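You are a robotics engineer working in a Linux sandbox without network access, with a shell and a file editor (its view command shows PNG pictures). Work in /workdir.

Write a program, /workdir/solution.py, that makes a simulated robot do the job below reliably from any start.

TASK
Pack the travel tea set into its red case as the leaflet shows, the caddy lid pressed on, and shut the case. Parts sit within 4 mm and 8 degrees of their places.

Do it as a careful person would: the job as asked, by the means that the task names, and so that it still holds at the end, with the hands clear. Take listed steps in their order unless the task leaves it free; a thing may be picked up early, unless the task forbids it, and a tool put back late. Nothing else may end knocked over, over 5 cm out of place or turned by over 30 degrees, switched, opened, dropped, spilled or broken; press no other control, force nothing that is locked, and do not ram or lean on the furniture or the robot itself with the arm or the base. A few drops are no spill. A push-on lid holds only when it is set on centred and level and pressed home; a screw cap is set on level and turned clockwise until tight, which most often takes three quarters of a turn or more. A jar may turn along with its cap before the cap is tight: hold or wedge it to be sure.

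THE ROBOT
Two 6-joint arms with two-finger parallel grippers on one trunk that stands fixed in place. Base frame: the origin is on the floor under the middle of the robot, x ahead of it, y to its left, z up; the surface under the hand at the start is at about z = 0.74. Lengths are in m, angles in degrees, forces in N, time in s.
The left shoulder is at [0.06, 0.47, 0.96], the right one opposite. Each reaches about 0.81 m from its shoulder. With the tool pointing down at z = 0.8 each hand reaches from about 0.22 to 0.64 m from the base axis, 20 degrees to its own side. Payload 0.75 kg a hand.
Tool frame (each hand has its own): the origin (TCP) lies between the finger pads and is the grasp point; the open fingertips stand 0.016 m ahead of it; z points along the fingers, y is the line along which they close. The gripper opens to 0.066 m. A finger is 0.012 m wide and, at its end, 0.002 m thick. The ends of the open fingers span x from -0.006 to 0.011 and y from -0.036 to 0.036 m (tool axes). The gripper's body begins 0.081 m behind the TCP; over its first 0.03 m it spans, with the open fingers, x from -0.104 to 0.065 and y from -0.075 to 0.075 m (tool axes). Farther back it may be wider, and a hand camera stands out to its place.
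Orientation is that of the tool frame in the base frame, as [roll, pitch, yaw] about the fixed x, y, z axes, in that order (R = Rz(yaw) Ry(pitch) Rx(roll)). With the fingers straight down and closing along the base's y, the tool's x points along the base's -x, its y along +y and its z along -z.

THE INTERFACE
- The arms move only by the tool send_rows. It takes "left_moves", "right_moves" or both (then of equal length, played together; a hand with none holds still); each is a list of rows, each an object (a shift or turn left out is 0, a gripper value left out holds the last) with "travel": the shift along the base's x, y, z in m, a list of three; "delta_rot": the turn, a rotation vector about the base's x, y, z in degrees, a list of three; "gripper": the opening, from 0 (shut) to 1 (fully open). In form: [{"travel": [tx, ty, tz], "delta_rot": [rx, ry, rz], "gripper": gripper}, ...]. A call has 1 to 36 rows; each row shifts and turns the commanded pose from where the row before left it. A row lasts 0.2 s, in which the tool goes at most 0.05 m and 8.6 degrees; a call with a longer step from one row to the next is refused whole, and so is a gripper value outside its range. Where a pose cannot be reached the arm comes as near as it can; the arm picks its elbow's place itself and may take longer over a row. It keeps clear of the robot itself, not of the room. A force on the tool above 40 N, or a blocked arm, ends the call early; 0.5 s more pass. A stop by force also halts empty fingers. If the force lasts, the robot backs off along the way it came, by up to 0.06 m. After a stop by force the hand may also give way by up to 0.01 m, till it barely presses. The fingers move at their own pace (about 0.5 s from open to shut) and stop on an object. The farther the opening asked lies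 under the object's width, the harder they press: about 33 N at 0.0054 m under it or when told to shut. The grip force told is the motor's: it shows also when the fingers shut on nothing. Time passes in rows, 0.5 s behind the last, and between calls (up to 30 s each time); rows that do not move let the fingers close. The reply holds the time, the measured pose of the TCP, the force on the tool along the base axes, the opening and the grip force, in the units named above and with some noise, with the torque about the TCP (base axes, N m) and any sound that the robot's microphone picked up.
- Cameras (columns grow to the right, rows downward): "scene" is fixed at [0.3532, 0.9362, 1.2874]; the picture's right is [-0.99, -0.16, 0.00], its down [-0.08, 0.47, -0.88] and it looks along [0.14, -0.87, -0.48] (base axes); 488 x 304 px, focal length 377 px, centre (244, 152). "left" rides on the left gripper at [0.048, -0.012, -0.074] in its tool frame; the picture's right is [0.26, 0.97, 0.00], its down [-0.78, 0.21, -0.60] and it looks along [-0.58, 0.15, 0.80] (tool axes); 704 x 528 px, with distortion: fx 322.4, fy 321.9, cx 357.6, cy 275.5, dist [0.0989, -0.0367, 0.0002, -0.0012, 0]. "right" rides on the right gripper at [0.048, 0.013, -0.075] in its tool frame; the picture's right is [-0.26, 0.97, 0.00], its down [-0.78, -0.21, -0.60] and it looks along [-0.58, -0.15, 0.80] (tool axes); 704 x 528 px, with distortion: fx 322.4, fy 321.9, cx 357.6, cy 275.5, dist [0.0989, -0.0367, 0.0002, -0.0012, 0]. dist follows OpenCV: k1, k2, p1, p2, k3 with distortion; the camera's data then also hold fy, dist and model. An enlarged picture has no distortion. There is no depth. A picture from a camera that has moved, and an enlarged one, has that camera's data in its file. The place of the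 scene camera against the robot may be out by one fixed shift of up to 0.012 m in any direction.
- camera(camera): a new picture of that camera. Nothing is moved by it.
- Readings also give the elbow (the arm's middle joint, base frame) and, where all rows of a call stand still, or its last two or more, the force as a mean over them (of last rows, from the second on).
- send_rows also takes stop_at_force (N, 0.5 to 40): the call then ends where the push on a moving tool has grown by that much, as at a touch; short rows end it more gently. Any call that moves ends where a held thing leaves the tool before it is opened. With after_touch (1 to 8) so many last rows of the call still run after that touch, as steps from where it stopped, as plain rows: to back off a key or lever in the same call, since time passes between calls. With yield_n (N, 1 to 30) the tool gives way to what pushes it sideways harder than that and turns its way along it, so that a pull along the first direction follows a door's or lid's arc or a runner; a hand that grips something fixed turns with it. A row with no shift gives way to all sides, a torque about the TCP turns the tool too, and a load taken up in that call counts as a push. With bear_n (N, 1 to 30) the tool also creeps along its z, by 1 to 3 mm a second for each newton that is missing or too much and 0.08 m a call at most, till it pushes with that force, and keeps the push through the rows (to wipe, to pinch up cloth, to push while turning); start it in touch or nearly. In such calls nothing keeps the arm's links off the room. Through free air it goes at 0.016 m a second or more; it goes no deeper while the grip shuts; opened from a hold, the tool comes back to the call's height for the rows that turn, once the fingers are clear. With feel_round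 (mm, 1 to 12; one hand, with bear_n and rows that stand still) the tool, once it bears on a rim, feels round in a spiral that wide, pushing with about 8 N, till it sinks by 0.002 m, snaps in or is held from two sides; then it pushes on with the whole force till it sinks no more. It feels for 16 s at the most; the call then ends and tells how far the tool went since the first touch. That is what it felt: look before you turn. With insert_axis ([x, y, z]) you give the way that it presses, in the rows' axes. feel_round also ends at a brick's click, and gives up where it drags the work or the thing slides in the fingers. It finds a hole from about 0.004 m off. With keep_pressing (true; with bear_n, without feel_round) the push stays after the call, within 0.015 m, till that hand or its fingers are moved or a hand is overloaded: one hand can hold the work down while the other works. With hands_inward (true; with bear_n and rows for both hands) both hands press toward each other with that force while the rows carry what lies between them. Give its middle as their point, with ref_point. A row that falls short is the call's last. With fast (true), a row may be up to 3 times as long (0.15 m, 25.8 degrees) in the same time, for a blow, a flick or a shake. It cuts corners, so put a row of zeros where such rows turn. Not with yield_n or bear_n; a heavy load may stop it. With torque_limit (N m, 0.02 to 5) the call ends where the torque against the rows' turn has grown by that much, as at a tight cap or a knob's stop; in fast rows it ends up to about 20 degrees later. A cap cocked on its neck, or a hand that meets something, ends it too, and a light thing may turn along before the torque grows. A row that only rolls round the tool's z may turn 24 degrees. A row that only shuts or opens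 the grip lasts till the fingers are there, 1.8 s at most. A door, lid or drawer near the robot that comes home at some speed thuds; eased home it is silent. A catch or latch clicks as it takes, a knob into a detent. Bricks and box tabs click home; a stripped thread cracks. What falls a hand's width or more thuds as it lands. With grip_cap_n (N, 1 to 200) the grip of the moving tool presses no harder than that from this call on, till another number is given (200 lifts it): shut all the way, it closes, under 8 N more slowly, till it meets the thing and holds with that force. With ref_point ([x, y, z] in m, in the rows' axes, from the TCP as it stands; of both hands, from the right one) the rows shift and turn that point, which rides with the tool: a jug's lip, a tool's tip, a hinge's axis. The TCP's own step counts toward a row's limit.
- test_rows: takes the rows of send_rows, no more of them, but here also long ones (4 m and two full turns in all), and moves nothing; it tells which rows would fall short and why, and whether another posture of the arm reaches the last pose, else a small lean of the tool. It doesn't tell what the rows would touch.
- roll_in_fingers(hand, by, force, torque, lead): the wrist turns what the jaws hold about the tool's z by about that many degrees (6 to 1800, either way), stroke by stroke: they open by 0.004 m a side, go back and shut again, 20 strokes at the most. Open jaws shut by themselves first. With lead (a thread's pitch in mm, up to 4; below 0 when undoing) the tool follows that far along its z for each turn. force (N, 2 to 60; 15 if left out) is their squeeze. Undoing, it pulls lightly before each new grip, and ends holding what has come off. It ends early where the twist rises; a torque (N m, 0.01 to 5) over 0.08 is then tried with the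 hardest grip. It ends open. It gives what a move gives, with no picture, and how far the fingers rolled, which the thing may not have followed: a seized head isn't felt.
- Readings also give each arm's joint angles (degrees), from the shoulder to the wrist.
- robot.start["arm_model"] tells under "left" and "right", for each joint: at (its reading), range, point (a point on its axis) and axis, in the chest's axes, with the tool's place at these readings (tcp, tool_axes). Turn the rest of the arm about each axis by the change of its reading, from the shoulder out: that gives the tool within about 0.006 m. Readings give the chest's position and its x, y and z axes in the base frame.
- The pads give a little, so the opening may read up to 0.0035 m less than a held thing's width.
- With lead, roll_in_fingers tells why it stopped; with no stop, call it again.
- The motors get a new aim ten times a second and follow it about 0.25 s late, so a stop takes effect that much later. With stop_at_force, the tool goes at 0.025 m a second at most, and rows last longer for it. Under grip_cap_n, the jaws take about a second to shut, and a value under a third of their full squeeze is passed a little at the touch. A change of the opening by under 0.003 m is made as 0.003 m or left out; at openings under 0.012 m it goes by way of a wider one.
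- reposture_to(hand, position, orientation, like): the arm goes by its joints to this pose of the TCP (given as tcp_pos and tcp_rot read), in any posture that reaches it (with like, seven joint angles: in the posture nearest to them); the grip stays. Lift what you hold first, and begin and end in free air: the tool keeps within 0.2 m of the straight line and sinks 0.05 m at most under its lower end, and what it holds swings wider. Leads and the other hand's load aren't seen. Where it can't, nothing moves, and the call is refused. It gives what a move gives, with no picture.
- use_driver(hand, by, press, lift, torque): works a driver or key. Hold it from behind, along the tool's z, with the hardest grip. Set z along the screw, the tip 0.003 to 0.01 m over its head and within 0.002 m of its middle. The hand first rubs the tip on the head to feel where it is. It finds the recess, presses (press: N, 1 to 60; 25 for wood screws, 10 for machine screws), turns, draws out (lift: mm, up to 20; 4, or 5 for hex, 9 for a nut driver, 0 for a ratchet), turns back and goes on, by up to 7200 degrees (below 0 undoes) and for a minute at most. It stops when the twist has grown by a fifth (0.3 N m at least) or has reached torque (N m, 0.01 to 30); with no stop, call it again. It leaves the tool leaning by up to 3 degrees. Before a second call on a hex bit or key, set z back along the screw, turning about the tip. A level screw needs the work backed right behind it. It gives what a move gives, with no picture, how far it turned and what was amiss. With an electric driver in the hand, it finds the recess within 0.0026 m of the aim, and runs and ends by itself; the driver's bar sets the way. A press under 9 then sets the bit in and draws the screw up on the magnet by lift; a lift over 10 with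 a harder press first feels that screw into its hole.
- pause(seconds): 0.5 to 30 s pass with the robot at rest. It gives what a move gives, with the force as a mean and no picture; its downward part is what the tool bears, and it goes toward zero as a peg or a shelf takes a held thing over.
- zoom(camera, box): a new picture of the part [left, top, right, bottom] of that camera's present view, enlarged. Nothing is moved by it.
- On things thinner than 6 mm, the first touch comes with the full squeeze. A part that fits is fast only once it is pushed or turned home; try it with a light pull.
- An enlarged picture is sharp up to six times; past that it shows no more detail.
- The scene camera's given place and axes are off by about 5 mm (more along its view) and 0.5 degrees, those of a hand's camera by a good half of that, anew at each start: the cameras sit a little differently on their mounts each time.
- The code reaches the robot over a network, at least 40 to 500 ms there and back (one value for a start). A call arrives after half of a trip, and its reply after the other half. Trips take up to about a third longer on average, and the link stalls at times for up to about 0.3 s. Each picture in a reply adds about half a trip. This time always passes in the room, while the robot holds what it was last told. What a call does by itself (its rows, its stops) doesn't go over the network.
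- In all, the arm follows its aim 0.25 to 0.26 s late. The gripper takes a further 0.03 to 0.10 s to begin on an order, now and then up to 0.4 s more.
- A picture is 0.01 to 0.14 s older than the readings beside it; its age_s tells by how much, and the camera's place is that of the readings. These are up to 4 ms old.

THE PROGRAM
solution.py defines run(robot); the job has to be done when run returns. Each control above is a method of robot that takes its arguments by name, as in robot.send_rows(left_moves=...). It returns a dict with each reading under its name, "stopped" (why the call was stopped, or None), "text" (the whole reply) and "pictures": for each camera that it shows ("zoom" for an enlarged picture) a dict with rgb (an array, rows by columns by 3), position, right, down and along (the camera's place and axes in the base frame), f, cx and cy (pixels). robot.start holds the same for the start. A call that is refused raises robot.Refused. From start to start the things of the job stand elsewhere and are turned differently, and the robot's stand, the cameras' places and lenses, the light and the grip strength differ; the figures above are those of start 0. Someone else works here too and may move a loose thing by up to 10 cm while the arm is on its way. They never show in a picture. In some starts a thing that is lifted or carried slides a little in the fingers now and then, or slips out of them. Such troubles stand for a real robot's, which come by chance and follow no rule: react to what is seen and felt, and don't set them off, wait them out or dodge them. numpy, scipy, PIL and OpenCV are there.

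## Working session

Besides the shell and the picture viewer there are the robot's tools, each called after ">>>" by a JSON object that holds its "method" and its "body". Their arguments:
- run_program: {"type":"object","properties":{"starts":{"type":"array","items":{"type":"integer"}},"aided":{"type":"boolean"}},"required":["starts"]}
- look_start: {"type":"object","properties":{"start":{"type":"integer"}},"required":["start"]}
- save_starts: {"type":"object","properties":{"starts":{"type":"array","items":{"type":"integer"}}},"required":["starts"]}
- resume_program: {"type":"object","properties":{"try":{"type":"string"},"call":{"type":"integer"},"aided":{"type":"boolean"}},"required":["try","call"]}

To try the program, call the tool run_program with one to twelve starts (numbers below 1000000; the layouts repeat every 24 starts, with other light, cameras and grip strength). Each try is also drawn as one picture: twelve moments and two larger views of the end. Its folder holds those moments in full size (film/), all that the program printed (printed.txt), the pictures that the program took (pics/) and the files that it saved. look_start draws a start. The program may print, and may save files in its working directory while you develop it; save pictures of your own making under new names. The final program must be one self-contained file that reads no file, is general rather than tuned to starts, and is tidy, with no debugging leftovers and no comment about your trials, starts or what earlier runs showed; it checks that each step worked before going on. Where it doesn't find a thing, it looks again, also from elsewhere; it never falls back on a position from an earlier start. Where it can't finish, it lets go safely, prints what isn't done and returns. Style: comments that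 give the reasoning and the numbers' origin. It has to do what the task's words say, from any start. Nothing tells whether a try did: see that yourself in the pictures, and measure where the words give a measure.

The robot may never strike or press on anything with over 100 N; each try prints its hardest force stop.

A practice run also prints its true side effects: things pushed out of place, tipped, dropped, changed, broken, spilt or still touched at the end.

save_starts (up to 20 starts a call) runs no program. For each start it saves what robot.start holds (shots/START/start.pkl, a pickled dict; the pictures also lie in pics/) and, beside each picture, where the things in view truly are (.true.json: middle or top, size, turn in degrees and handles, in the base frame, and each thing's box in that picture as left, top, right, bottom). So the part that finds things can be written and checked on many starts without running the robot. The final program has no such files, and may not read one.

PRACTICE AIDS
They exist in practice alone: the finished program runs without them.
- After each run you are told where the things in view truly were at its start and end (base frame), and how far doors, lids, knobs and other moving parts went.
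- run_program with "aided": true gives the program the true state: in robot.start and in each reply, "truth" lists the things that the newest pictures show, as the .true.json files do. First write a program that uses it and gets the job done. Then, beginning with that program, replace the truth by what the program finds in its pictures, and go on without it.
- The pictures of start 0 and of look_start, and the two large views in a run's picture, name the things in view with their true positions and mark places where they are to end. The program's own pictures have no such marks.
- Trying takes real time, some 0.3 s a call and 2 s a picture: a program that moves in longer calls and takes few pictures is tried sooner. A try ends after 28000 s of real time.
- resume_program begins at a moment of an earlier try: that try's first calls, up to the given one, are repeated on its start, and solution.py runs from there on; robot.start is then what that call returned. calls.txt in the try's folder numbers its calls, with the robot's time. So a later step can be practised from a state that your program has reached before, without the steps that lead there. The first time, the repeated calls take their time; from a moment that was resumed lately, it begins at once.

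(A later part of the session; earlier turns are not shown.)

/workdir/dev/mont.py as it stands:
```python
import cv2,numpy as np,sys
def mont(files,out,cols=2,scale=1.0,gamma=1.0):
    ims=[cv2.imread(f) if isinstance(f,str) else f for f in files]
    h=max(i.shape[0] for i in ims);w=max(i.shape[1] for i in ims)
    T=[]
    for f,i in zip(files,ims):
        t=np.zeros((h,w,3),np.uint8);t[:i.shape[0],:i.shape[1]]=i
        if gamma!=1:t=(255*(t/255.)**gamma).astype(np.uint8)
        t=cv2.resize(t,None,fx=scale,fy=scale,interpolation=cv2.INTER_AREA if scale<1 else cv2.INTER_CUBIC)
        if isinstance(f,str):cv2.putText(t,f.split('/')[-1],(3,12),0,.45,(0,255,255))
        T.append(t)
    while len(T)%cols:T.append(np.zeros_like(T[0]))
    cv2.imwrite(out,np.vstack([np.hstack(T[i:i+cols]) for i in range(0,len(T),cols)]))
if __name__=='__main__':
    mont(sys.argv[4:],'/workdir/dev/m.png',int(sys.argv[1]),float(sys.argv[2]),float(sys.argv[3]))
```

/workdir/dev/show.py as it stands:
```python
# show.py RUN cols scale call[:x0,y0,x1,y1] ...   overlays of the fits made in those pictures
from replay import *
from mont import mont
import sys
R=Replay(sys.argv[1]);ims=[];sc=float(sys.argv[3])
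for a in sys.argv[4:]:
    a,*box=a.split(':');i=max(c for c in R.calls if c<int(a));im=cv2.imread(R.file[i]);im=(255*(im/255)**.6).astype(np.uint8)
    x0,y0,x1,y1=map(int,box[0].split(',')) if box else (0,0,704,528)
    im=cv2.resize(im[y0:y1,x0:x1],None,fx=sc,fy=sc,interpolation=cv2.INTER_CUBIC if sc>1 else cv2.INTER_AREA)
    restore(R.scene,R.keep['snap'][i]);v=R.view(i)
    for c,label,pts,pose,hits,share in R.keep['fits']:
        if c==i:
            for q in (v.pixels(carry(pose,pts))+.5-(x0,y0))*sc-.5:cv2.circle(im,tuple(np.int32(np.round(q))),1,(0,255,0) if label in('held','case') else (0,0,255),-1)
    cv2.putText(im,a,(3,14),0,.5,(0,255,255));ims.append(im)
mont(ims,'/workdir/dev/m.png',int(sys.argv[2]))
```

>>> {"method": "run_program", "body": {"starts": [1,3,4,7,9,14], "aided": true}}

```text
start 1: the program ran to its end; ended at 248 s after 105 calls; force stops 0; side effects: none; picture: runs/022_start1/film.png
truly, at the start (base frame, m): tea case middle [0.489, -0.226, 0.756], turned -86.0 degrees; clay teapot middle [0.329, -0.45, 0.769], turned -64.0 degrees; infuser basket middle [0.62, -0.006, 0.762], turned 65.0 degrees; porcelain jug middle [0.483, 0.105, 0.774], turned 81.0 degrees; brass strainer middle [0.463, -0.445, 0.752], turned -99.0 degrees; small tea caddy middle [0.451, 0.212, 0.77], turned -26.0 degrees; caddy stopper middle [0.632, 0.122, 0.75], turned -132.0 degrees; small tea cup middle [0.524, 0.012, 0.758], turned 169.0 degrees; small tea cup middle [0.341, 0.219, 0.758], turned 120.0 degrees; small tea cup middle [0.687, -0.476, 0.758], turned 120.0 degrees; small tea cup middle [0.498, -0.636, 0.758], turned -1.0 degrees; bamboo tongs middle [0.566, 0.241, 0.748], turned -103.0 degrees; bamboo scoop middle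 [0.593, -0.458, 0.748], turned -134.0 degrees; caddy lid middle [0.364, -0.585, 0.756], turned 14.0 degrees; tea case lid middle [0.682, -0.213, 0.874], turned to 102.0 degrees (shut 0.0, open 102.0)
truly, at the end (base frame, m): tea case middle [0.489, -0.226, 0.756], turned -86.0 degrees; clay teapot middle [0.329, -0.45, 0.769], turned -64.0 degrees; infuser basket middle [0.62, -0.006, 0.762], turned 65.0 degrees; teapot lid middle [0.702, -0.361, 0.752], turned -102.0 degrees; porcelain jug middle [0.483, 0.105, 0.774], turned 81.0 degrees; brass strainer middle [0.463, -0.445, 0.752], turned -99.0 degrees; small tea caddy middle [0.451, 0.212, 0.77], turned -26.0 degrees; caddy stopper middle [0.632, 0.122, 0.75], turned -132.0 degrees; small tea cup middle [0.524, 0.012, 0.758], turned 169.0 degrees; small tea cup middle [0.341, 0.219, 0.758], turned 120.0 degrees; small tea cup middle [0.687, -0.476, 0.758], turned 120.0 degrees; small tea cup middle [0.498, -0.636, 0.758], turned -1.0 degrees; bamboo tongs middle [0.566, 0.241, 0.748], turned -103.0 degrees; bamboo scoop middle [0.593, -0.458, 0.748], turned -134.0 degrees; caddy lid middle [0.364, -0.585, 0.756], turned 14.0 degrees
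truly, parts that move: tea case lid turns from 0 (shut) to 102 (open) degrees: 102 at the start, 102 to 102 on the way, 102 at the end
Trouble: there is no place for the case at which all can be reached
Trouble: there is no place for the case at which all can be reached
Trouble: there is no place for the case at which all can be reached
Trouble: there is no place for the case at which all can be reached
Trouble: there is no place for the case at which all can be reached
Trouble: there is no place for the case at which all can be reached
Trouble: there is no place for the case at which all can be reached
Not done, as no way on was found. The case is not shut. Not packed: tongs, scoop, teapot, basket, teapot lid, jug, strainer, caddy, stopper, caddy lid, cup 1, cup 2, cup 3, cup 4

start 3: the program ran to its end; ended at 1471 s after 857 calls; force stops 7, the hardest at 60 N; side effects: tea plug is still touched; picture: runs/022_start3/film.png
truly, at the start (base frame, m): tea case middle [0.418, -0.01, 0.756], turned -83.0 degrees; clay teapot middle [0.318, -0.262, 0.769], turned 133.0 degrees; infuser basket middle [0.519, 0.233, 0.762], turned 35.0 degrees; teapot lid middle [0.43, -0.478, 0.752], turned -77.0 degrees; porcelain jug middle [0.287, 0.306, 0.774], turned -58.0 degrees; brass strainer middle [0.413, -0.287, 0.752], turned 9.0 degrees; small tea caddy middle [0.338, 0.21, 0.77], turned 151.0 degrees; caddy stopper middle [0.503, 0.495, 0.75], turned 53.0 degrees; small tea cup middle [0.381, 0.295, 0.758], turned -63.0 degrees; small tea cup middle [0.383, 0.444, 0.758], turned 40.0 degrees; small tea cup middle [0.547, -0.24, 0.758], turned 8.0 degrees; small tea cup middle [0.298, -0.41, 0.758], turned 46.0 degrees; bamboo tongs middle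 [0.585, 0.484, 0.748], turned 91.0 degrees; bamboo scoop middle [0.7, -0.268, 0.748], turned 127.0 degrees; caddy lid middle [0.486, -0.399, 0.756], turned -22.0 degrees; tea case lid middle [0.61, 0.012, 0.874], turned to 102.0 degrees (shut 0.0, open 102.0)
truly, at the end (base frame, m): tea case middle [0.419, -0.011, 0.756], turned -85.0 degrees; clay teapot middle [0.461, 0.092, 0.783], turned -89.0 degrees; infuser basket middle [0.469, 0.093, 0.798], turned 20.0 degrees; teapot lid middle [0.469, 0.094, 0.826], turned 38.0 degrees; porcelain jug middle [0.471, -0.001, 0.787], turned -85.0 degrees; brass strainer middle [0.476, -0.001, 0.818], turned 81.0 degrees; small tea caddy middle [0.467, -0.251, 0.77], turned 86.0 degrees; caddy stopper middle [0.467, -0.25, 0.803], turned -53.0 degrees; small tea cup middle [0.381, 0.295, 0.758], turned -63.0 degrees; small tea cup middle [0.383, 0.444, 0.758], turned 40.0 degrees; small tea cup middle [0.547, -0.24, 0.758], turned 8.0 degrees; small tea cup middle [0.335, -0.307, 0.758], turned 141.0 degrees; bamboo tongs middle [0.409, 0.047, 0.771], turned -85.0 degrees; bamboo scoop middle [0.423, -0.1, 0.771], turned -85.0 degrees; caddy lid middle [0.486, -0.399, 0.756], turned -22.0 degrees; tea case lid middle [0.612, 0.007, 0.874], turned to 102.0 degrees (shut 0.0, open 102.0)
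truly, parts that move: tea case lid turns from 0 (shut) to 102 (open) degrees: 102 at the start, 102 to 102 on the way, 102 at the end
Trouble: the scoop is not where it was
Trouble: the scoop is not where it was
Trouble: the scoop is not where it was
Trouble: the right arm: stopped in row 1 (right hand): the held thing left the tool; the commanded pose is now the measured one
Trouble: the teapot is not where it was
Trouble: the stopper does not go in
Trouble: the right arm: stopped in row 34 (right hand): the force on the tool passed its limit at 45 N (the readings are from after the stop); the commanded pose is now the measured one
Trouble: the right arm: stopped in row 7 (right hand): the force on the tool passed its limit at 40 N (the readings are from after the stop); the commanded pose is now the measured one
A view is left out: the right arm: fell short
Trouble: the right arm: stopped in row 17 (right hand): the force on the tool passed its limit at 41 N (the readings are from after the stop); the commanded pose is now the measured one
Trouble: the right arm: stopped in row 6 (right hand): the force on the tool passed its limit at 54 N (the readings are from after the stop); the commanded pose is now the measured one
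A view is left out: the right arm: fell short
Trouble: the right arm: stopped in row 13 (right hand): the force on the tool passed its limit at 42 N (the readings are from after the stop); the commanded pose is now the measured one
A view is left out: the right arm: fell short
Trouble: the right arm: stopped in row 14 (right hand): the force on the tool passed its limit at 42 N (the readings are from after the stop); the commanded pose is now the measured one
Not done, as no way on was found. The case is not shut. Not packed: stopper, caddy lid, cup 1, cup 2, cup 3, cup 4
The right hand stays where it is: the right arm: stopped in row 5 (right hand): the force on the tool passed its limit at 60 N (the readings are from after the stop); the commanded pose is now the measured one

start 4: the program ran to its end; ended at 1024 s after 521 calls; force stops 6, the hardest at 48 N; side effects: tea plug is still touched; picture: runs/022_start4/film.png
truly, at the start (base frame, m): tea case middle [0.41, -0.06, 0.756], turned -90.0 degrees; clay teapot middle [0.435, -0.472, 0.769], turned -164.0 degrees; infuser basket middle [0.527, 0.176, 0.762], turned 121.0 degrees; teapot lid middle [0.581, -0.265, 0.752], turned 152.0 degrees; porcelain jug middle [0.263, 0.16, 0.774], turned 84.0 degrees; brass strainer middle [0.341, -0.269, 0.752], turned 79.0 degrees; small tea caddy middle [0.346, 0.151, 0.77], turned 91.0 degrees; caddy stopper middle [0.44, 0.141, 0.75], turned 148.0 degrees; small tea cup middle [0.315, 0.362, 0.758], turned -157.0 degrees; small tea cup middle [0.36, 0.246, 0.758], turned 20.0 degrees; small tea cup middle [0.423, -0.309, 0.758], turned -15.0 degrees; small tea cup middle [0.325, -0.462, 0.758], turned 95.0 degrees; bamboo tongs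 middle [0.448, 0.31, 0.748], turned -102.0 degrees; bamboo scoop middle [0.552, -0.426, 0.748], turned 40.0 degrees; caddy lid middle [0.292, -0.383, 0.756], turned -122.0 degrees; tea case lid middle [0.603, -0.06, 0.874], turned to 102.0 degrees (shut 0.0, open 102.0)
truly, at the end (base frame, m): tea case middle [0.409, -0.059, 0.756], turned -90.0 degrees; clay teapot middle [0.461, 0.039, 0.783], turned -93.0 degrees; infuser basket middle [0.468, 0.04, 0.798], turned 100.0 degrees; teapot lid middle [0.468, 0.04, 0.826], turned 148.0 degrees; porcelain jug middle [0.462, -0.054, 0.787], turned -90.0 degrees; brass strainer middle [0.468, -0.054, 0.818], turned 93.0 degrees; small tea caddy middle [0.578, 0.166, 0.77], turned 111.0 degrees; caddy stopper middle [0.578, 0.166, 0.804], turned -159.0 degrees; small tea cup middle [0.315, 0.362, 0.758], turned -157.0 degrees; small tea cup middle [0.36, 0.246, 0.758], turned 20.0 degrees; small tea cup middle [0.378, -0.353, 0.758], turned -16.0 degrees; small tea cup middle [0.325, -0.462, 0.758], turned 95.0 degrees; bamboo tongs middle [0.406, 0.0, 0.771], turned -90.0 degrees; bamboo scoop middle [0.407, -0.149, 0.771], turned 90.0 degrees; caddy lid middle [0.292, -0.383, 0.756], turned -122.0 degrees; leaflet middle [0.737, 0.307, 0.873], turned -91.0 degrees
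truly, parts that move: tea case lid turns from 0 (shut) to 102 (open) degrees: 102 at the start, 102 to 102 on the way, 102 at the end
Trouble: the left arm: fell short
Trouble: the left arm: stopped in row 6 (left hand): the force on the tool passed its limit at 40 N (the readings are from after the stop); the commanded pose is now the measured one
Trouble: the left arm: stopped in row 8 (left hand): the force on the tool passed its limit at 40 N (the readings are from after the stop); the commanded pose is now the measured one
Trouble: the left arm: stopped in row 8 (left hand): the force on the tool passed its limit at 40 N (the readings are from after the stop); the commanded pose is now the measured one
Trouble: the left arm: fell short
Trouble: the left arm: stopped in row 8 (left hand): the force on the tool passed its limit at 40 N (the readings are from after the stop); the commanded pose is now the measured one
A view is left out: the left arm: fell short
Trouble: the left arm: stopped in row 28 (left hand): the force on the tool passed its limit at 40 N (the readings are from after the stop); the commanded pose is now the measured one
Not done, as no way on was found. The case is not shut. Not packed: stopper, caddy lid, cup 1, cup 2, cup 3, cup 4
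The left hand stays where it is: the left arm: stopped in row 8 (left hand): the force on the tool passed its limit at 48 N (the readings are from after the stop); the commanded pose is now the measured one

start 7: the program ran to its end; ended at 392 s after 206 calls; force stops 0; side effects: none; picture: runs/022_start7/film.png
truly, at the start (base frame, m): tea case middle [0.476, -0.021, 0.756], turned -95.0 degrees; clay teapot middle [0.369, -0.31, 0.769], turned 157.0 degrees; infuser basket middle [0.444, 0.328, 0.762], turned 101.0 degrees; teapot lid middle [0.428, -0.547, 0.752], turned 20.0 degrees; porcelain jug middle [0.403, 0.214, 0.774], turned -110.0 degrees; brass strainer middle [0.578, -0.436, 0.752], turned -165.0 degrees; small tea caddy middle [0.305, 0.113, 0.77], turned 75.0 degrees; caddy stopper middle [0.519, 0.387, 0.75], turned 104.0 degrees; small tea cup middle [0.533, 0.198, 0.758], turned -10.0 degrees; small tea cup middle [0.326, 0.443, 0.758], turned 175.0 degrees; small tea cup middle [0.618, -0.234, 0.758], turned 98.0 degrees; small tea cup middle [0.526, -0.279, 0.758], turned 73.0 degrees; bamboo tongs middle [0.626, 0.309, 0.748], turned -139.0 degrees; bamboo scoop middle [0.372, -0.419, 0.748], turned -92.0 degrees; caddy lid middle [0.721, -0.285, 0.756], turned -178.0 degrees; tea case lid middle [0.669, -0.037, 0.874], turned to 102.0 degrees (shut 0.0, open 102.0)
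truly, at the end (base frame, m): tea case middle [0.476, -0.021, 0.756], turned -95.0 degrees; clay teapot middle [0.369, -0.31, 0.769], turned 157.0 degrees; infuser basket middle [0.444, 0.328, 0.762], turned 101.0 degrees; teapot lid middle [0.428, -0.547, 0.752], turned 20.0 degrees; porcelain jug middle [0.403, 0.214, 0.774], turned -110.0 degrees; brass strainer middle [0.578, -0.436, 0.752], turned -165.0 degrees; small tea caddy middle [0.305, 0.113, 0.77], turned 75.0 degrees; caddy stopper middle [0.519, 0.387, 0.75], turned 104.0 degrees; small tea cup middle [0.326, 0.443, 0.758], turned 175.0 degrees; small tea cup middle [0.618, -0.234, 0.758], turned 98.0 degrees; small tea cup middle [0.526, -0.279, 0.758], turned 73.0 degrees; bamboo tongs middle [0.478, 0.037, 0.771], turned -95.0 degrees; bamboo scoop middle [0.466, -0.11, 0.771], turned -95.0 degrees; caddy lid middle [0.721, -0.285, 0.756], turned -178.0 degrees
truly, parts that move: tea case lid turns from 0 (shut) to 102 (open) degrees: 102 at the start, 102 to 102 on the way, 102 at the end
Trouble: neither hand can move the teapot from where it is
Trouble: neither hand can move the teapot from where it is
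Trouble: neither hand can move the teapot from where it is
Trouble: neither hand can move the teapot from where it is
Trouble: neither hand can move the teapot from where it is
Trouble: neither hand can move the teapot from where it is
Trouble: neither hand can move the teapot from where it is
Not done, as no way on was found. The case is not shut. Not packed: teapot, basket, teapot lid, jug, strainer, caddy, stopper, caddy lid, cup 1, cup 2, cup 3, cup 4

start 9: the program ran to its end; ended at 1936 s after 1383 calls; force stops 0; side effects: none; picture: runs/022_start9/film.png
truly, at the start (base frame, m): tea case middle [0.428, -0.062, 0.756], turned -88.0 degrees; clay teapot middle [0.314, -0.326, 0.769], turned -32.0 degrees; infuser basket middle [0.535, 0.142, 0.762], turned -2.0 degrees; teapot lid middle [0.346, -0.591, 0.752], turned -105.0 degrees; porcelain jug middle [0.298, 0.36, 0.774], turned -100.0 degrees; brass strainer middle [0.408, -0.297, 0.752], turned -7.0 degrees; small tea caddy middle [0.384, 0.251, 0.77], turned 32.0 degrees; caddy stopper middle [0.302, 0.241, 0.75], turned -9.0 degrees; small tea cup middle [0.422, 0.164, 0.758], turned 3.0 degrees; small tea cup middle [0.478, 0.386, 0.758], turned 0.0 degrees; small tea cup middle [0.575, -0.306, 0.758], turned 99.0 degrees; small tea cup middle [0.306, -0.454, 0.758], turned -121.0 degrees; bamboo tongs middle [0.579, 0.291, 0.748], turned 77.0 degrees; bamboo scoop middle [0.428, -0.402, 0.748], turned 71.0 degrees; caddy lid middle [0.512, -0.43, 0.756], turned 108.0 degrees; tea case lid middle [0.622, -0.056, 0.874], turned to 102.0 degrees (shut 0.0, open 102.0)
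truly, at the end (base frame, m): tea case middle [0.43, -0.06, 0.756], turned -88.0 degrees; clay teapot middle [0.478, 0.039, 0.783], turned -89.0 degrees; teapot lid middle [0.485, 0.04, 0.826], turned 33.0 degrees; porcelain jug middle [0.483, -0.054, 0.787], turned -88.0 degrees; brass strainer middle [0.488, -0.054, 0.818], turned -26.0 degrees; small tea caddy middle [0.49, -0.142, 0.784], turned -23.0 degrees; small tea cup middle [0.364, -0.026, 0.772], turned -19.0 degrees; small tea cup middle [0.363, 0.045, 0.772], turned -45.0 degrees; small tea cup middle [0.367, -0.098, 0.772], turned 128.0 degrees; small tea cup middle [0.369, -0.169, 0.772], turned -79.0 degrees; bamboo tongs middle [0.425, -0.002, 0.771], turned -88.0 degrees; bamboo scoop middle [0.427, -0.149, 0.771], turned 91.0 degrees; caddy lid middle [0.49, -0.142, 0.818], turned 140.0 degrees
truly, parts that move: tea case lid turns from 0 (shut) to 102 (open) degrees: 102 at the start, 102 to 102 on the way, 102 at the end
Trouble: the tongs is not where it was
Trouble: the tongs has left its place
Trouble: the teapot lid is not where it was
Trouble: the teapot lid is nowhere to be seen
Trouble: the teapot lid is nowhere to be seen
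Trouble: the teapot lid is nowhere to be seen
Trouble: the teapot lid is nowhere to be seen
Trouble: the teapot lid is nowhere to be seen
Not done, as no way on was found. The case is not shut. Not packed: teapot lid

start 14: the program ran to its end; ended at 549 s after 279 calls; force stops 0; side effects: none; picture: runs/022_start14/film.png
truly, at the start (base frame, m): tea case middle [0.632, -0.089, 0.756], turned 179.0 degrees; clay teapot middle [0.335, -0.151, 0.769], turned 45.0 degrees; infuser basket middle [0.481, 0.126, 0.762], turned -59.0 degrees; teapot lid middle [0.293, -0.55, 0.752], turned 13.0 degrees; porcelain jug middle [0.319, 0.338, 0.774], turned -168.0 degrees; small tea caddy middle [0.364, 0.064, 0.77], turned -131.0 degrees; caddy stopper middle [0.43, 0.445, 0.75], turned 7.0 degrees; small tea cup middle [0.284, 0.166, 0.758], turned 139.0 degrees; small tea cup middle [0.314, -0.026, 0.758], turned -86.0 degrees; small tea cup middle [0.445, -0.293, 0.758], turned -58.0 degrees; small tea cup middle [0.334, -0.463, 0.758], turned -151.0 degrees; bamboo tongs middle [0.556, 0.267, 0.748], turned -109.0 degrees; bamboo scoop middle [0.382, -0.563, 0.748], turned -101.0 degrees; caddy lid middle [0.426, -0.377, 0.756], turned 120.0 degrees; tea case lid middle [0.627, -0.283, 0.874], turned to 102.0 degrees (shut 0.0, open 102.0)
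truly, at the end (base frame, m): tea case middle [0.484, -0.202, 0.756], turned -101.0 degrees; clay teapot middle [0.609, -0.539, 0.769], turned 35.0 degrees; infuser basket middle [0.481, 0.126, 0.762], turned -59.0 degrees; teapot lid middle [0.293, -0.55, 0.752], turned 13.0 degrees; porcelain jug middle [0.319, 0.338, 0.774], turned -168.0 degrees; brass strainer middle [0.501, -0.532, 0.752], turned -152.0 degrees; small tea caddy middle [0.364, 0.064, 0.77], turned -131.0 degrees; caddy stopper middle [0.43, 0.445, 0.75], turned 7.0 degrees; small tea cup middle [0.284, 0.166, 0.758], turned 139.0 degrees; small tea cup middle [0.314, -0.026, 0.758], turned -86.0 degrees; small tea cup middle [0.282, 0.067, 0.758], turned 54.0 degrees; small tea cup middle [0.334, -0.463, 0.758], turned -151.0 degrees; bamboo tongs middle [0.556, 0.267, 0.748], turned -109.0 degrees; bamboo scoop middle [0.382, -0.563, 0.748], turned -101.0 degrees; caddy lid middle [0.691, -0.492, 0.756], turned 23.0 degrees; tea case lid middle [0.674, -0.24, 0.874], turned to 102.0 degrees (shut 0.0, open 102.0)
truly, parts that move: tea case lid turns from 0 (shut) to 102 (open) degrees: 102 at the start, 102 to 102 on the way, 102 at the end
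Trouble: neither hand can move the tongs from where it is
Trouble: neither hand can move the tongs from where it is
Trouble: neither hand can move the tongs from where it is
Trouble: neither hand can move the tongs from where it is
Trouble: neither hand can move the tongs from where it is
Trouble: neither hand can move the tongs from where it is
Trouble: neither hand can move the tongs from where it is
Not done, as no way on was found. The case is not shut. Not packed: tongs, scoop, teapot, basket, teapot lid, jug, strainer, caddy, stopper, caddy lid, cup 1, cup 2, cup 3, cup 4
```

```bash
cd /workdir && tail -1 runs/022_start*/notes.txt | grep real; grep -n -v "find \|taken\|low " runs/022_start3/notes.txt | sed -n '1,400p' | grep -v "see cup\|see case" | cut -c1-170 | sed -n '4,75p'
```

```text
61:[76] ===== place_case t 175.70 
62:[76] ===== pack tongs t 175.70 
63:[76] plan tongs left cost=0.36 direct=0.36 grip=[0.,10.,0.] via=None
64:[78]   see tongs 101/162 [0.4,-0.4,-0.4,-0.,-0.,0.1] 
65:[78]   see tongs 94/162 [0.2,0.1,-1.2,-0.,-0.,-0.] 
67:[86]   see tongs 112/155 [-0.4,0.1,0.5,0.,-0.1,-0.2] 
68:[87] opening 15.00 width 16.00 
69:[89]   see held 83/101 [0.7,-0.5,-2.9,0.4,0.8,-0.4] 
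70:[92]   see held 84/103 [-0.5,0.5,1.7,-0.6,-0.5,0.2] 
76:[112]   see tongs 98/162 [1.,-0.7,-2.7,0.8,-1.1,-0.3] 
77:[112] ===== pack scoop t 265.50 
78:[112] plan scoop right cost=6.41 direct=inf grip=[0.,20.,21.45] via=[0.63,-0.35]
79:[114]   see scoop 121/129 [-0.7,0.6,0.9,0.,0.,-0.] 
80:[114]   see scoop 121/129 [-0.,-0.,0.,0.,0.,0.] 
82:[122]   see scoop 116/129 [0.2,0.1,-0.3,0.,0.,-0.1] 
83:[123] opening 17.90 width 28.00 
84:[126] PRINT Trouble: the scoop is not where it was 
88:[137] ===== pack scoop' t 315.50 
89:[137] plan scoop right cost=6.63 direct=inf grip=[0.,20.,21.45] via=[0.62,-0.34]
90:[139]   see scoop 120/129 [-0.8,0.1,0.2,0.,0.,0.1] 
91:[139]   see scoop 120/129 [-0.,0.,0.,0.,0.,0.] 
93:[148]   see scoop 117/129 [0.2,-0.1,-0.2,0.,0.,-0.] 
94:[149] opening 17.90 width 28.00 
95:[151] PRINT Trouble: the scoop is not where it was 
99:[161] ===== pack scoop'' t 357.50 
100:[161] plan scoop right cost=6.09 direct=inf grip=[0.,20.,21.45] via=[0.6,-0.35]
101:[163]   see scoop 117/129 [-0.8,0.,0.4,0.,0.,0.1] 
102:[163]   see scoop 117/129 [-0.,-0.,0.,0.,0.,0.] 
104:[171]   see scoop 121/129 [0.3,0.3,-0.6,0.,-0.,-0.1] 
105:[172] opening 17.90 width 28.00 
106:[174] PRINT Trouble: the scoop is not where it was 
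110:[184] ===== pack scoop''' t 401.00 
111:[184] plan scoop right cost=5.57 direct=inf grip=[-0.,25.,16.09] via=[0.63,-0.35]
112:[186]   see scoop 111/129 [-0.7,0.2,0.5,0.,0.,0.] 
113:[186]   see scoop 114/129 [0.,-0.,0.,0.,0.,0.] 
115:[194]   see scoop 113/129 [0.1,-0.2,0.1,0.,0.,-0.] 
116:[195] opening 27.20 width 28.00 
117:[197]   see held 52/100 [1.1,-0.1,-2.5,0.5,15.1,-0.3] 
118:[199]   see held 51/76 [-7.9,0.,-14.1,0.,10.5,-0.1] 
119:[203] settle 3 [2.07,2.09,4.54] 
120:[205] STOPPED stopped in row 1 (right hand): the held thing left the tool; the commanded pose is now the measured one 
121:[205] PRINT Trouble: the right arm: stopped in row 1 (right hand): the held thing left the tool; the commanded pose is now the measured one 
125:[215] ===== pack scoop'''' t 461.80 
126:[215] plan scoop right cost=0.26 direct=0.26 grip=[0.,15.,0.] via=None
127:[217]   see scoop 111/129 [-0.2,0.1,0.8,-0.,-0.,0.] 
128:[217]   see scoop 111/129 [-0.,0.,0.,-0.,-0.,-0.] 
129:[220] settle 2 [0.18,-0.62,-1.26] 
131:[227]   see scoop 120/129 [0.2,-0.2,-0.7,-0.,0.,-0.1] 
132:[228] opening 26.60 width 28.00 
133:[230]   see held 100/108 [0.5,0.4,0.1,0.7,-0.,-0.3] 
134:[232]   see held 95/108 [-0.,-0.,0.2,-0.9,0.3,0.4] 
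136:[235] settle 2 [0.89,0.18,1.11] 
141:[254]   see scoop 82/106 [1.1,-0.3,0.2,-1.4,-1.,-179.7] 
142:[254] ===== pack teapot t 520.50 
143:[254] plan teapot right cost=2.11 direct=2.11 grip=[120.,35.,0.] via=None
144:[256]   see teapot 22/159 [0.3,8.7,-0.4,-0.,0.,-4.] 
145:[256] hue 0.21 
146:[256] PRINT Trouble: the teapot is not where it was 
150:[266] ===== pack teapot' t 551.60 
151:[266] plan teapot right cost=2.21 direct=2.21 grip=[120.,35.,0.] via=None
152:[268]   see teapot 105/144 [0.1,-0.1,1.,0.,0.,1.5] 
153:[268]   see teapot 105/144 [-0.,0.,-0.,-0.,0.,0.] 
155:[271] settle 2 [-2.,-1.06,1.13] 
157:[279]   see teapot 111/159 [0.2,-0.6,0.,-0.2,-0.,0.] 
158:[280] opening 58.20 width 60.00 
159:[282]   see held 112/146 [-0.,0.4,0.2,-0.6,0.2,-0.9] 
160:[285]   see held 117/144 [0.5,-0.,0.1,-0.1,-1.8,-0.6] 
162:[289] settle 3 [0.58,1.06,4.51] 
165:[302]   see held 112/144 [0.,0.,-0.,0.1,0.,0.1] 
171:[315]   see teapot 96/144 [-0.4,0.1,1.7,0.1,-0.,-1.8] 
172:[315] ===== pack basket t 632.00 
173:[315] plan basket left cost=0.03 direct=0.03 grip=[0.,10.,0.] via=Nonetail: option used in invalid context -- 1
```

View /workdir/runs/022_start9/film.png

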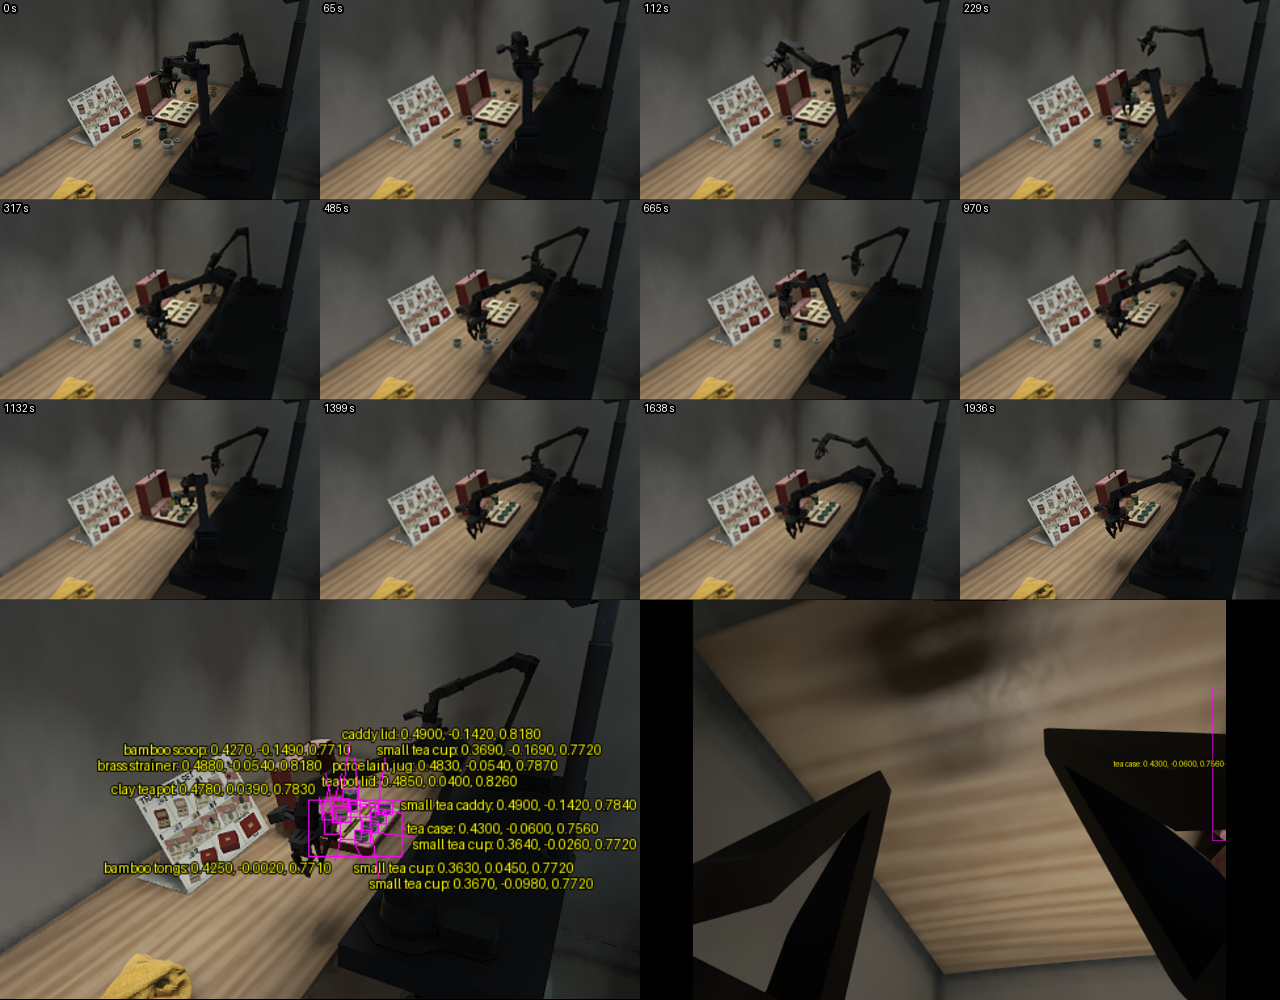

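```bash
cd /workdir && for s in 3 4 9; do echo "--- $s"; grep real runs/022_start$s/notes.txt; awk '/===== pack stopper t/{f=1} f{print; n++} n>26{exit}' runs/022_start$s/notes.txt | grep -v "see cup" | cut -c1-190; done
```

```text
--- 3
[857] real 1654.41 cpu 108.65 
[519] ===== pack stopper t 948.00 
[519] plan stopper left cost=1.85 direct=1.85 grip=[0.,35.,0.] via=None
[521]   see stopper 97/138 [0.9,0.8,-1.2,0.,-0.,-0.3] 
[521]   see stopper 97/138 [0.,0.,-0.,0.,-0.,0.] 
[528]     low 6 -0.1,0.4,15.8 1.6,0.9,15.1 1.8,-0.0,7.7 2.6,-0.3,3.5 2.6,-0.3,0.7 2.3,-0.4,0.3 
[530]   see stopper 94/123 [-1.2,-0.1,-0.,0.,-0.,0.1] 
[531] opening 12.80 width 14.00 
[533]   see held 78/96 [-0.3,-0.,-0.3,0.2,0.2,-0.2] 
[537]   see held 76/94 [0.2,-0.1,-0.3,0.2,0.4,-0.2] 
[537]   see case 12/12 [-0.2,-2.2,-0.,0.,0.,-0.6] 
[537]   see caddy 95/117 [0.9,-3.3,-0.8,-0.4,-0.3,30.] 
[543]     low 5 1.5,0.0,9.0 2.1,-0.1,8.5 1.9,0.1,6.9 0.9,1.6,1.1 0.0,1.0,-0.1 
[546]     low 4 0.0,1.0,5.4 -0.2,0.6,5.6 -0.1,-0.2,5.7 0.3,-0.8,6.2 
[548]   see held 72/96 [0.1,-0.,-0.1,0.,0.5,0.] 
[548]   see case 11/11 [-0.1,-2.2,-0.1,-0.,0.,-0.5] 
[548]   see caddy 97/123 [0.8,-3.2,-0.6,-0.2,-0.3,30.] 
[555]     low 7 0.2,0.1,7.8 0.9,0.5,8.1 2.2,-0.6,8.6 1.2,0.4,4.4 1.2,-0.7,4.7 0.9,-0.5,2.7 0.3,0.1,0.0 
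[562]     low 8 0.5,-0.2,5.5 -0.3,-0.7,4.0 -1.1,-0.5,1.7 -1.0,-0.6,1.6 -0.7,-1.0,1.5 -0.7,-1.0,1.5 -0.4,-1.6,1.5 
[564]   see held 72/94 [0.,0.1,-0.1,0.2,-0.4,-0.1] 
[564]   see case 11/12 [-0.3,-2.2,0.,-0.,-0.,-0.3] 
[564]   see caddy 35/116 [-0.9,-3.1,0.2,-0.,-0.6,30.] 
[572]     low 7 -0.6,0.5,5.8 -0.5,0.5,5.9 -0.4,0.1,6.6 0.8,-0.4,7.0 2.0,-1.9,8.4 1.3,-0.7,3.1 1.2,-0.3,-0.1 
[577]     low 6 1.2,-0.3,5.4 0.3,0.6,2.1 0.3,0.6,2.0 0.4,0.5,1.9 0.0,-0.4,1.8 0.5,-1.0,2.0 
[579]   see held 73/94 [-0.,-0.,0.,0.2,-0.1,-0.1] 
[579]   see case 11/12 [-0.2,-2.3,-0.,-0.,-0.,-0.4] 
[579]   see caddy 38/119 [0.1,-2.8,0.6,0.1,-0.4,30.] 
[586]     low 7 -0.1,-0.1,8.4 0.5,-1.2,9.3 0.5,-1.3,6.5 -0.4,-0.5,1.8 -0.3,-0.6,1.7 -0.0,-1.1,1.8 -0.9,-0.3,-0.9 
--- 4
[521] real 1104.19 cpu 81.98 
[409] ===== pack stopper t 750.70 
[409] plan stopper left cost=3.66 direct=3.66 grip=[0.,45.,0.] via=None
[411]   see stopper 97/140 [0.4,0.2,1.2,-0.,-0.,0.] 
[416]     low 5 0.2,0.1,17.7 -0.3,-0.3,15.4 -0.3,0.0,9.0 -0.3,-0.0,1.3 -0.3,0.3,-0.1 
[418]   see stopper 93/121 [0.3,0.2,0.2,-0.,0.,-0.] 
[419] opening 12.80 width 14.00 
[421]   see held 66/87 [-0.1,0.2,-0.7,-0.1,-0.5,0.] 
[424]   see held 64/89 [-0.1,0.2,0.7,-0.1,0.7,0.1] 
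[424]   see case 13/13 [0.8,-0.,0.1,0.,-0.,-0.2] 
[424]   see caddy 80/108 [1.1,0.9,0.1,0.2,-0.2,90.] 
[432]     low 8 -1.2,0.3,8.4 -1.3,-0.1,8.7 0.9,-0.3,9.9 1.6,-0.8,10.9 2.3,-1.5,11.0 1.9,-0.8,7.2 0.5,2.2,-2.1 
[437]     low 6 0.5,2.2,3.4 0.6,2.1,3.0 0.5,2.0,2.9 0.1,0.9,2.3 0.4,-0.5,2.2 0.6,-1.1,2.6 
[439]   see held 62/89 [-0.,0.1,0.1,0.5,-1.5,-0.5] 
[439]   see case 9/9 [0.9,0.1,0.,0.,-0.,-0.2] 
[439]   see caddy 26/123 [1.7,1.9,1.4,0.3,-0.2,90.] 
[449]     low 10 -1.4,-3.0,6.7 -1.7,-3.0,6.6 -1.7,-3.3,6.7 -1.3,-3.8,6.8 -0.9,-4.4,6.7 -1.0,-4.4,6.4 -0.8,-4.5,6.4 
[453]     low 5 -0.8,-4.5,11.9 -0.6,-4.8,11.7 -0.5,-4.9,11.7 -0.5,-4.7,11.6 -0.9,-4.5,11.3 
[455]   see held 55/89 [-2.1,0.2,3.8,-0.9,-4.7,0.8] 
[455]   see case 10/10 [1.,0.3,0.,0.,-0.,-0.2] 
[455]   see caddy 29/124 [-0.3,1.7,0.2,0.3,-0.3,90.] 
[459] settle 3 [1.41,0.58,-3.63] 
[466]     low 8 1.5,0.7,5.0 2.1,-0.5,4.7 2.3,-0.9,4.8 3.0,-2.0,4.4 2.6,-1.1,4.6 2.6,-1.0,4.7 2.7,-0.7,4.7 
[470]     low 5 2.7,-0.7,10.2 2.8,-0.4,10.1 2.7,-0.3,10.1 2.6,0.1,10.4 2.6,0.2,10.4 
[471] PRINT Trouble: the left arm: fell short 
[474]   see case 108/180 [0.7,0.2,0.3,0.,0.,-0.2] 
[476]   see held 60/86 [0.8,0.1,-3.5,-0.4,0.2,0.3] 
[477] STOPPED stopped in row 6 (left hand): the force on the tool passed its limit at 40 N (the readings are from after the stop); the commanded pose is now the measured one 
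--- 9
[1383] real 1722.37 cpu 113.31 
[682] ===== pack stopper t 895.10 
[682] plan stopper left cost=3.71 direct=inf grip=[0.,-0.,0.] via=[0.27,0.05]
[684]   see stopper 97/124 [0.1,0.3,-1.,-0.,0.,2.4] 
[684]   see stopper 97/124 [0.,-0.,-0.1,-0.,0.,0.] 
[689]     low 5 -0.1,-1.2,17.1 0.9,-1.9,15.0 2.3,-3.2,8.9 2.1,-1.9,2.8 0.8,-0.2,-0.6 
[691]   see stopper 97/116 [-0.1,-0.1,-0.1,0.,0.,-0.] 
[692] opening 13.00 width 14.00 
[694]   see held 83/87 [-0.2,0.1,0.,0.2,0.,-0.] 
[697]   see held 78/87 [0.1,-0.,-0.2,0.2,0.1,-0.] 
[703]     low 6 -0.3,0.5,9.8 -0.0,-0.5,9.9 0.3,-1.1,8.0 1.3,-3.2,6.1 1.3,-2.3,2.0 0.5,-1.5,0.3 
[707]     low 5 0.5,-1.5,5.3 0.1,-0.9,3.8 0.1,-0.7,2.8 0.4,-1.0,2.5 0.6,-1.0,2.4 
[707] aside [0.64,-1.02,-0.61] 
[712]   see stopper 100/126 [-0.4,0.5,-0.1,0.,0.,-0.2] 
[712] plan stopper right cost=0.03 direct=0.03 grip=[0.,5.,0.] via=None
[715]   see stopper 91/128 [-0.7,-0.3,-0.2,-0.,0.,-0.3] 
[715]   see stopper 93/128 [0.,-0.,-0.,-0.,0.,-0.1] 
[722]     low 6 0.6,0.5,18.2 1.6,3.2,18.3 1.3,3.2,15.0 0.4,3.0,7.6 0.1,1.6,1.0 -0.4,0.5,-1.4 
[724]   see stopper 93/117 [-0.3,0.4,-0.3,0.,0.,-0.] 
[725] opening 12.80 width 14.00 
[727]   see held 62/76 [1.9,0.3,0.2,-0.7,1.5,0.1] 
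[729]   see held 63/74 [-0.4,-0.2,0.2,0.7,-1.1,-0.1] 
[729]   see case 12/12 [0.1,0.4,-0.1,-0.,0.,-0.1] 
[729]   see caddy 41/83 [0.7,0.5,-1.4,0.2,-0.1,30.] 
[733]     low 4 0.9,-0.3,5.8 2.1,1.0,5.1 0.6,0.8,1.9 -1.0,-0.3,-1.4 
[737]     low 5 -1.0,-0.3,4.1 -1.0,-0.3,4.0 -0.8,-0.1,4.0 -0.2,0.5,4.2 0.4,0.9,4.2 
[739]   see held 59/74 [-0.,0.,-0.,0.2,0.,-0.] 
```

```bash
cd /workdir/dev && cat lag.py; python3 show.py 022_start3 3 1.6 537:230,180,490,440 548:230,180,490,440 564:230,180,490,440; awk '/===== pack stopper t/{f=1} f{n++} n>26{print} /===== pack cup 1/{exit}' ../runs/022_start9/notes.txt | grep -v "see cup\|see case" | cut -c1-170
```

```text
from replay import *
import sys
def history(R):
    cmd={s:frame(np.add(R.start[s+'_tcp_pos'],(0,0,.009)),DOWN) for s in R.arm};out=[]
    for i,(n,k,o) in enumerate(R.log):
        for s,arm in R.arm.items():
            if n=='send_rows' and s+'_moves' in k:
                a0=arm.joints_for(cmd[s],0*arm.errors)
                for r in k[s+'_moves']:
                    cmd[s]=frame(cmd[s][:3,3]+r['travel'],Rotation.from_rotvec(r['delta_rot'],degrees=True).as_matrix()@cmd[s][:3,:3])
                arm.read(R.reading(i-1));q0=arm.joints;arm.read(o)
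                if o['stopped']:cmd[s]=arm.links(arm.joints,0*arm.errors)[1]
                out.append((i+1,s,len(k[s+'_moves']),a0,arm.joints_for(cmd[s],0*arm.errors),q0,arm.joints,arm.force,o['clock']))
    return out
if __name__=='__main__':
    f=lambda v:' '.join(f'{x:5.2f}' for x in v[:5]/DEG)
    for i,s,n,a0,a,q0,q,F,t in history(Replay(sys.argv[1])):
        if int(sys.argv[2])<=i<=int(sys.argv[3]):lib._print(i,s[0],f'{n:2d} da',f(a-a0),'| dq',f(q-q0),'| lag',f(a-q),'| Fz',F[2])
[739]   see held 59/74 [-0.,0.,-0.,0.2,0.,-0.] 
[739]   see caddy 39/78 [0.6,0.4,-1.4,0.3,-0.3,30.] 
[748]     low 9 0.8,-0.4,6.3 1.0,-0.5,4.6 1.2,-0.2,3.5 0.5,-0.9,1.2 0.9,-0.6,0.8 1.0,-0.3,0.5 0.6,-0.5,-1.1 
[754]     low 7 0.6,-0.5,4.4 -1.0,-0.1,2.1 -1.1,-0.2,2.0 -0.6,0.2,1.9 -0.6,-0.0,1.0 -0.4,0.1,0.7 -0.3,0.2,0.4 
[756]     low 3 -0.3,0.2,5.4 0.9,1.0,4.0 1.8,2.3,3.7 
[761]   see stopper 94/127 [-0.5,1.3,2.5,1.1,-0.5,20.] 
[770]     low 7 1.8,-0.3,7.1 1.4,-0.9,4.1 0.1,-1.0,1.8 -0.6,0.2,1.8 -0.1,0.6,1.8 0.8,1.3,1.9 0.3,0.7,-0.5 
[773]     low 4 0.3,0.7,4.5 0.3,0.5,3.1 0.4,0.5,3.1 0.5,0.7,3.1 
[774]   push 8 [-8.6,-7.4,3.7] [-0.78,-0.26,-0.1] 
[775]   push 12 [-9.3,-7.3,6.7] [-1.4,0.34,-1.07] 
[778]   see stopper 95/125 [-0.7,0.6,2.5,0.2,-1.8,20.] 
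[778] ===== pack caddy lid t 1011.90 
[778] plan caddy lid right cost=0.08 direct=0.08 grip=[0.,10.,0.] via=None
[780]   see caddy lid 156/161 [0.5,-0.3,-0.9,-0.,0.,2.3] 
[780]   see caddy lid 156/161 [0.,-0.,-0.,-0.,0.,0.] 
[786]     low 6 -1.2,-0.1,18.5 1.6,0.1,18.4 3.4,0.5,12.4 2.5,0.4,5.9 1.5,0.1,0.7 0.7,-0.1,-0.3 
[788]   see caddy lid 156/157 [-0.1,0.1,-0.3,-0.,0.,-0.1] 
[789] opening 49.10 width 50.00 
[791]   see held 146/146 [-0.2,0.3,-0.1,0.1,0.1,-0.] 
[793]   see held 141/146 [-0.,0.,-0.1,-0.1,0.1,0.] 
[793]   see caddy 27/48 [-0.8,0.8,0.5,0.2,-0.2,30.] 
[798]     low 5 1.4,0.1,5.9 1.8,0.4,6.0 2.8,0.1,4.1 2.4,-0.4,2.1 0.9,-0.0,-0.2 
[805]     low 8 0.6,-0.3,4.0 0.2,-0.8,2.6 -0.3,0.1,2.1 -0.1,0.3,1.9 0.3,0.4,1.7 0.6,0.6,1.4 0.6,0.6,1.2 
[809]     low 5 0.6,0.6,11.2 0.3,0.5,4.9 0.8,0.9,2.1 1.4,1.2,1.7 1.5,1.2,1.6 
[814]   see caddy lid 144/144 [0.3,0.6,0.8,0.1,0.3,90.] 
[822]     low 7 1.1,-0.5,9.1 1.0,-0.4,7.5 0.4,-0.7,3.8 0.9,-0.4,3.3 0.3,-0.1,0.9 0.1,-0.1,0.5 -0.7,0.1,-1.8 
[824]     low 3 -0.7,0.1,3.2 -0.7,0.0,3.1 -0.4,0.3,3.0 
[825]   push 6 [6.4,5.1,5.6] [-0.43,0.1,-0.42] 
[826]   push 10 [6.9,5.3,9.2] [-0.56,-0.,-0.61] 
[827]   push 14 [4.2,3.8,13.3] [-0.86,-0.11,-0.91] 
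[828] SOUND heard: snap 
[828]   push 18 [-0.2,-0.8,14.8] [-0.91,-0.06,-1.7] 
[831]   see caddy lid 108/108 [0.3,-0.5,-0.6,0.,0.3,90.] 
[831] ===== pack cup 1 t 1069.70 
```

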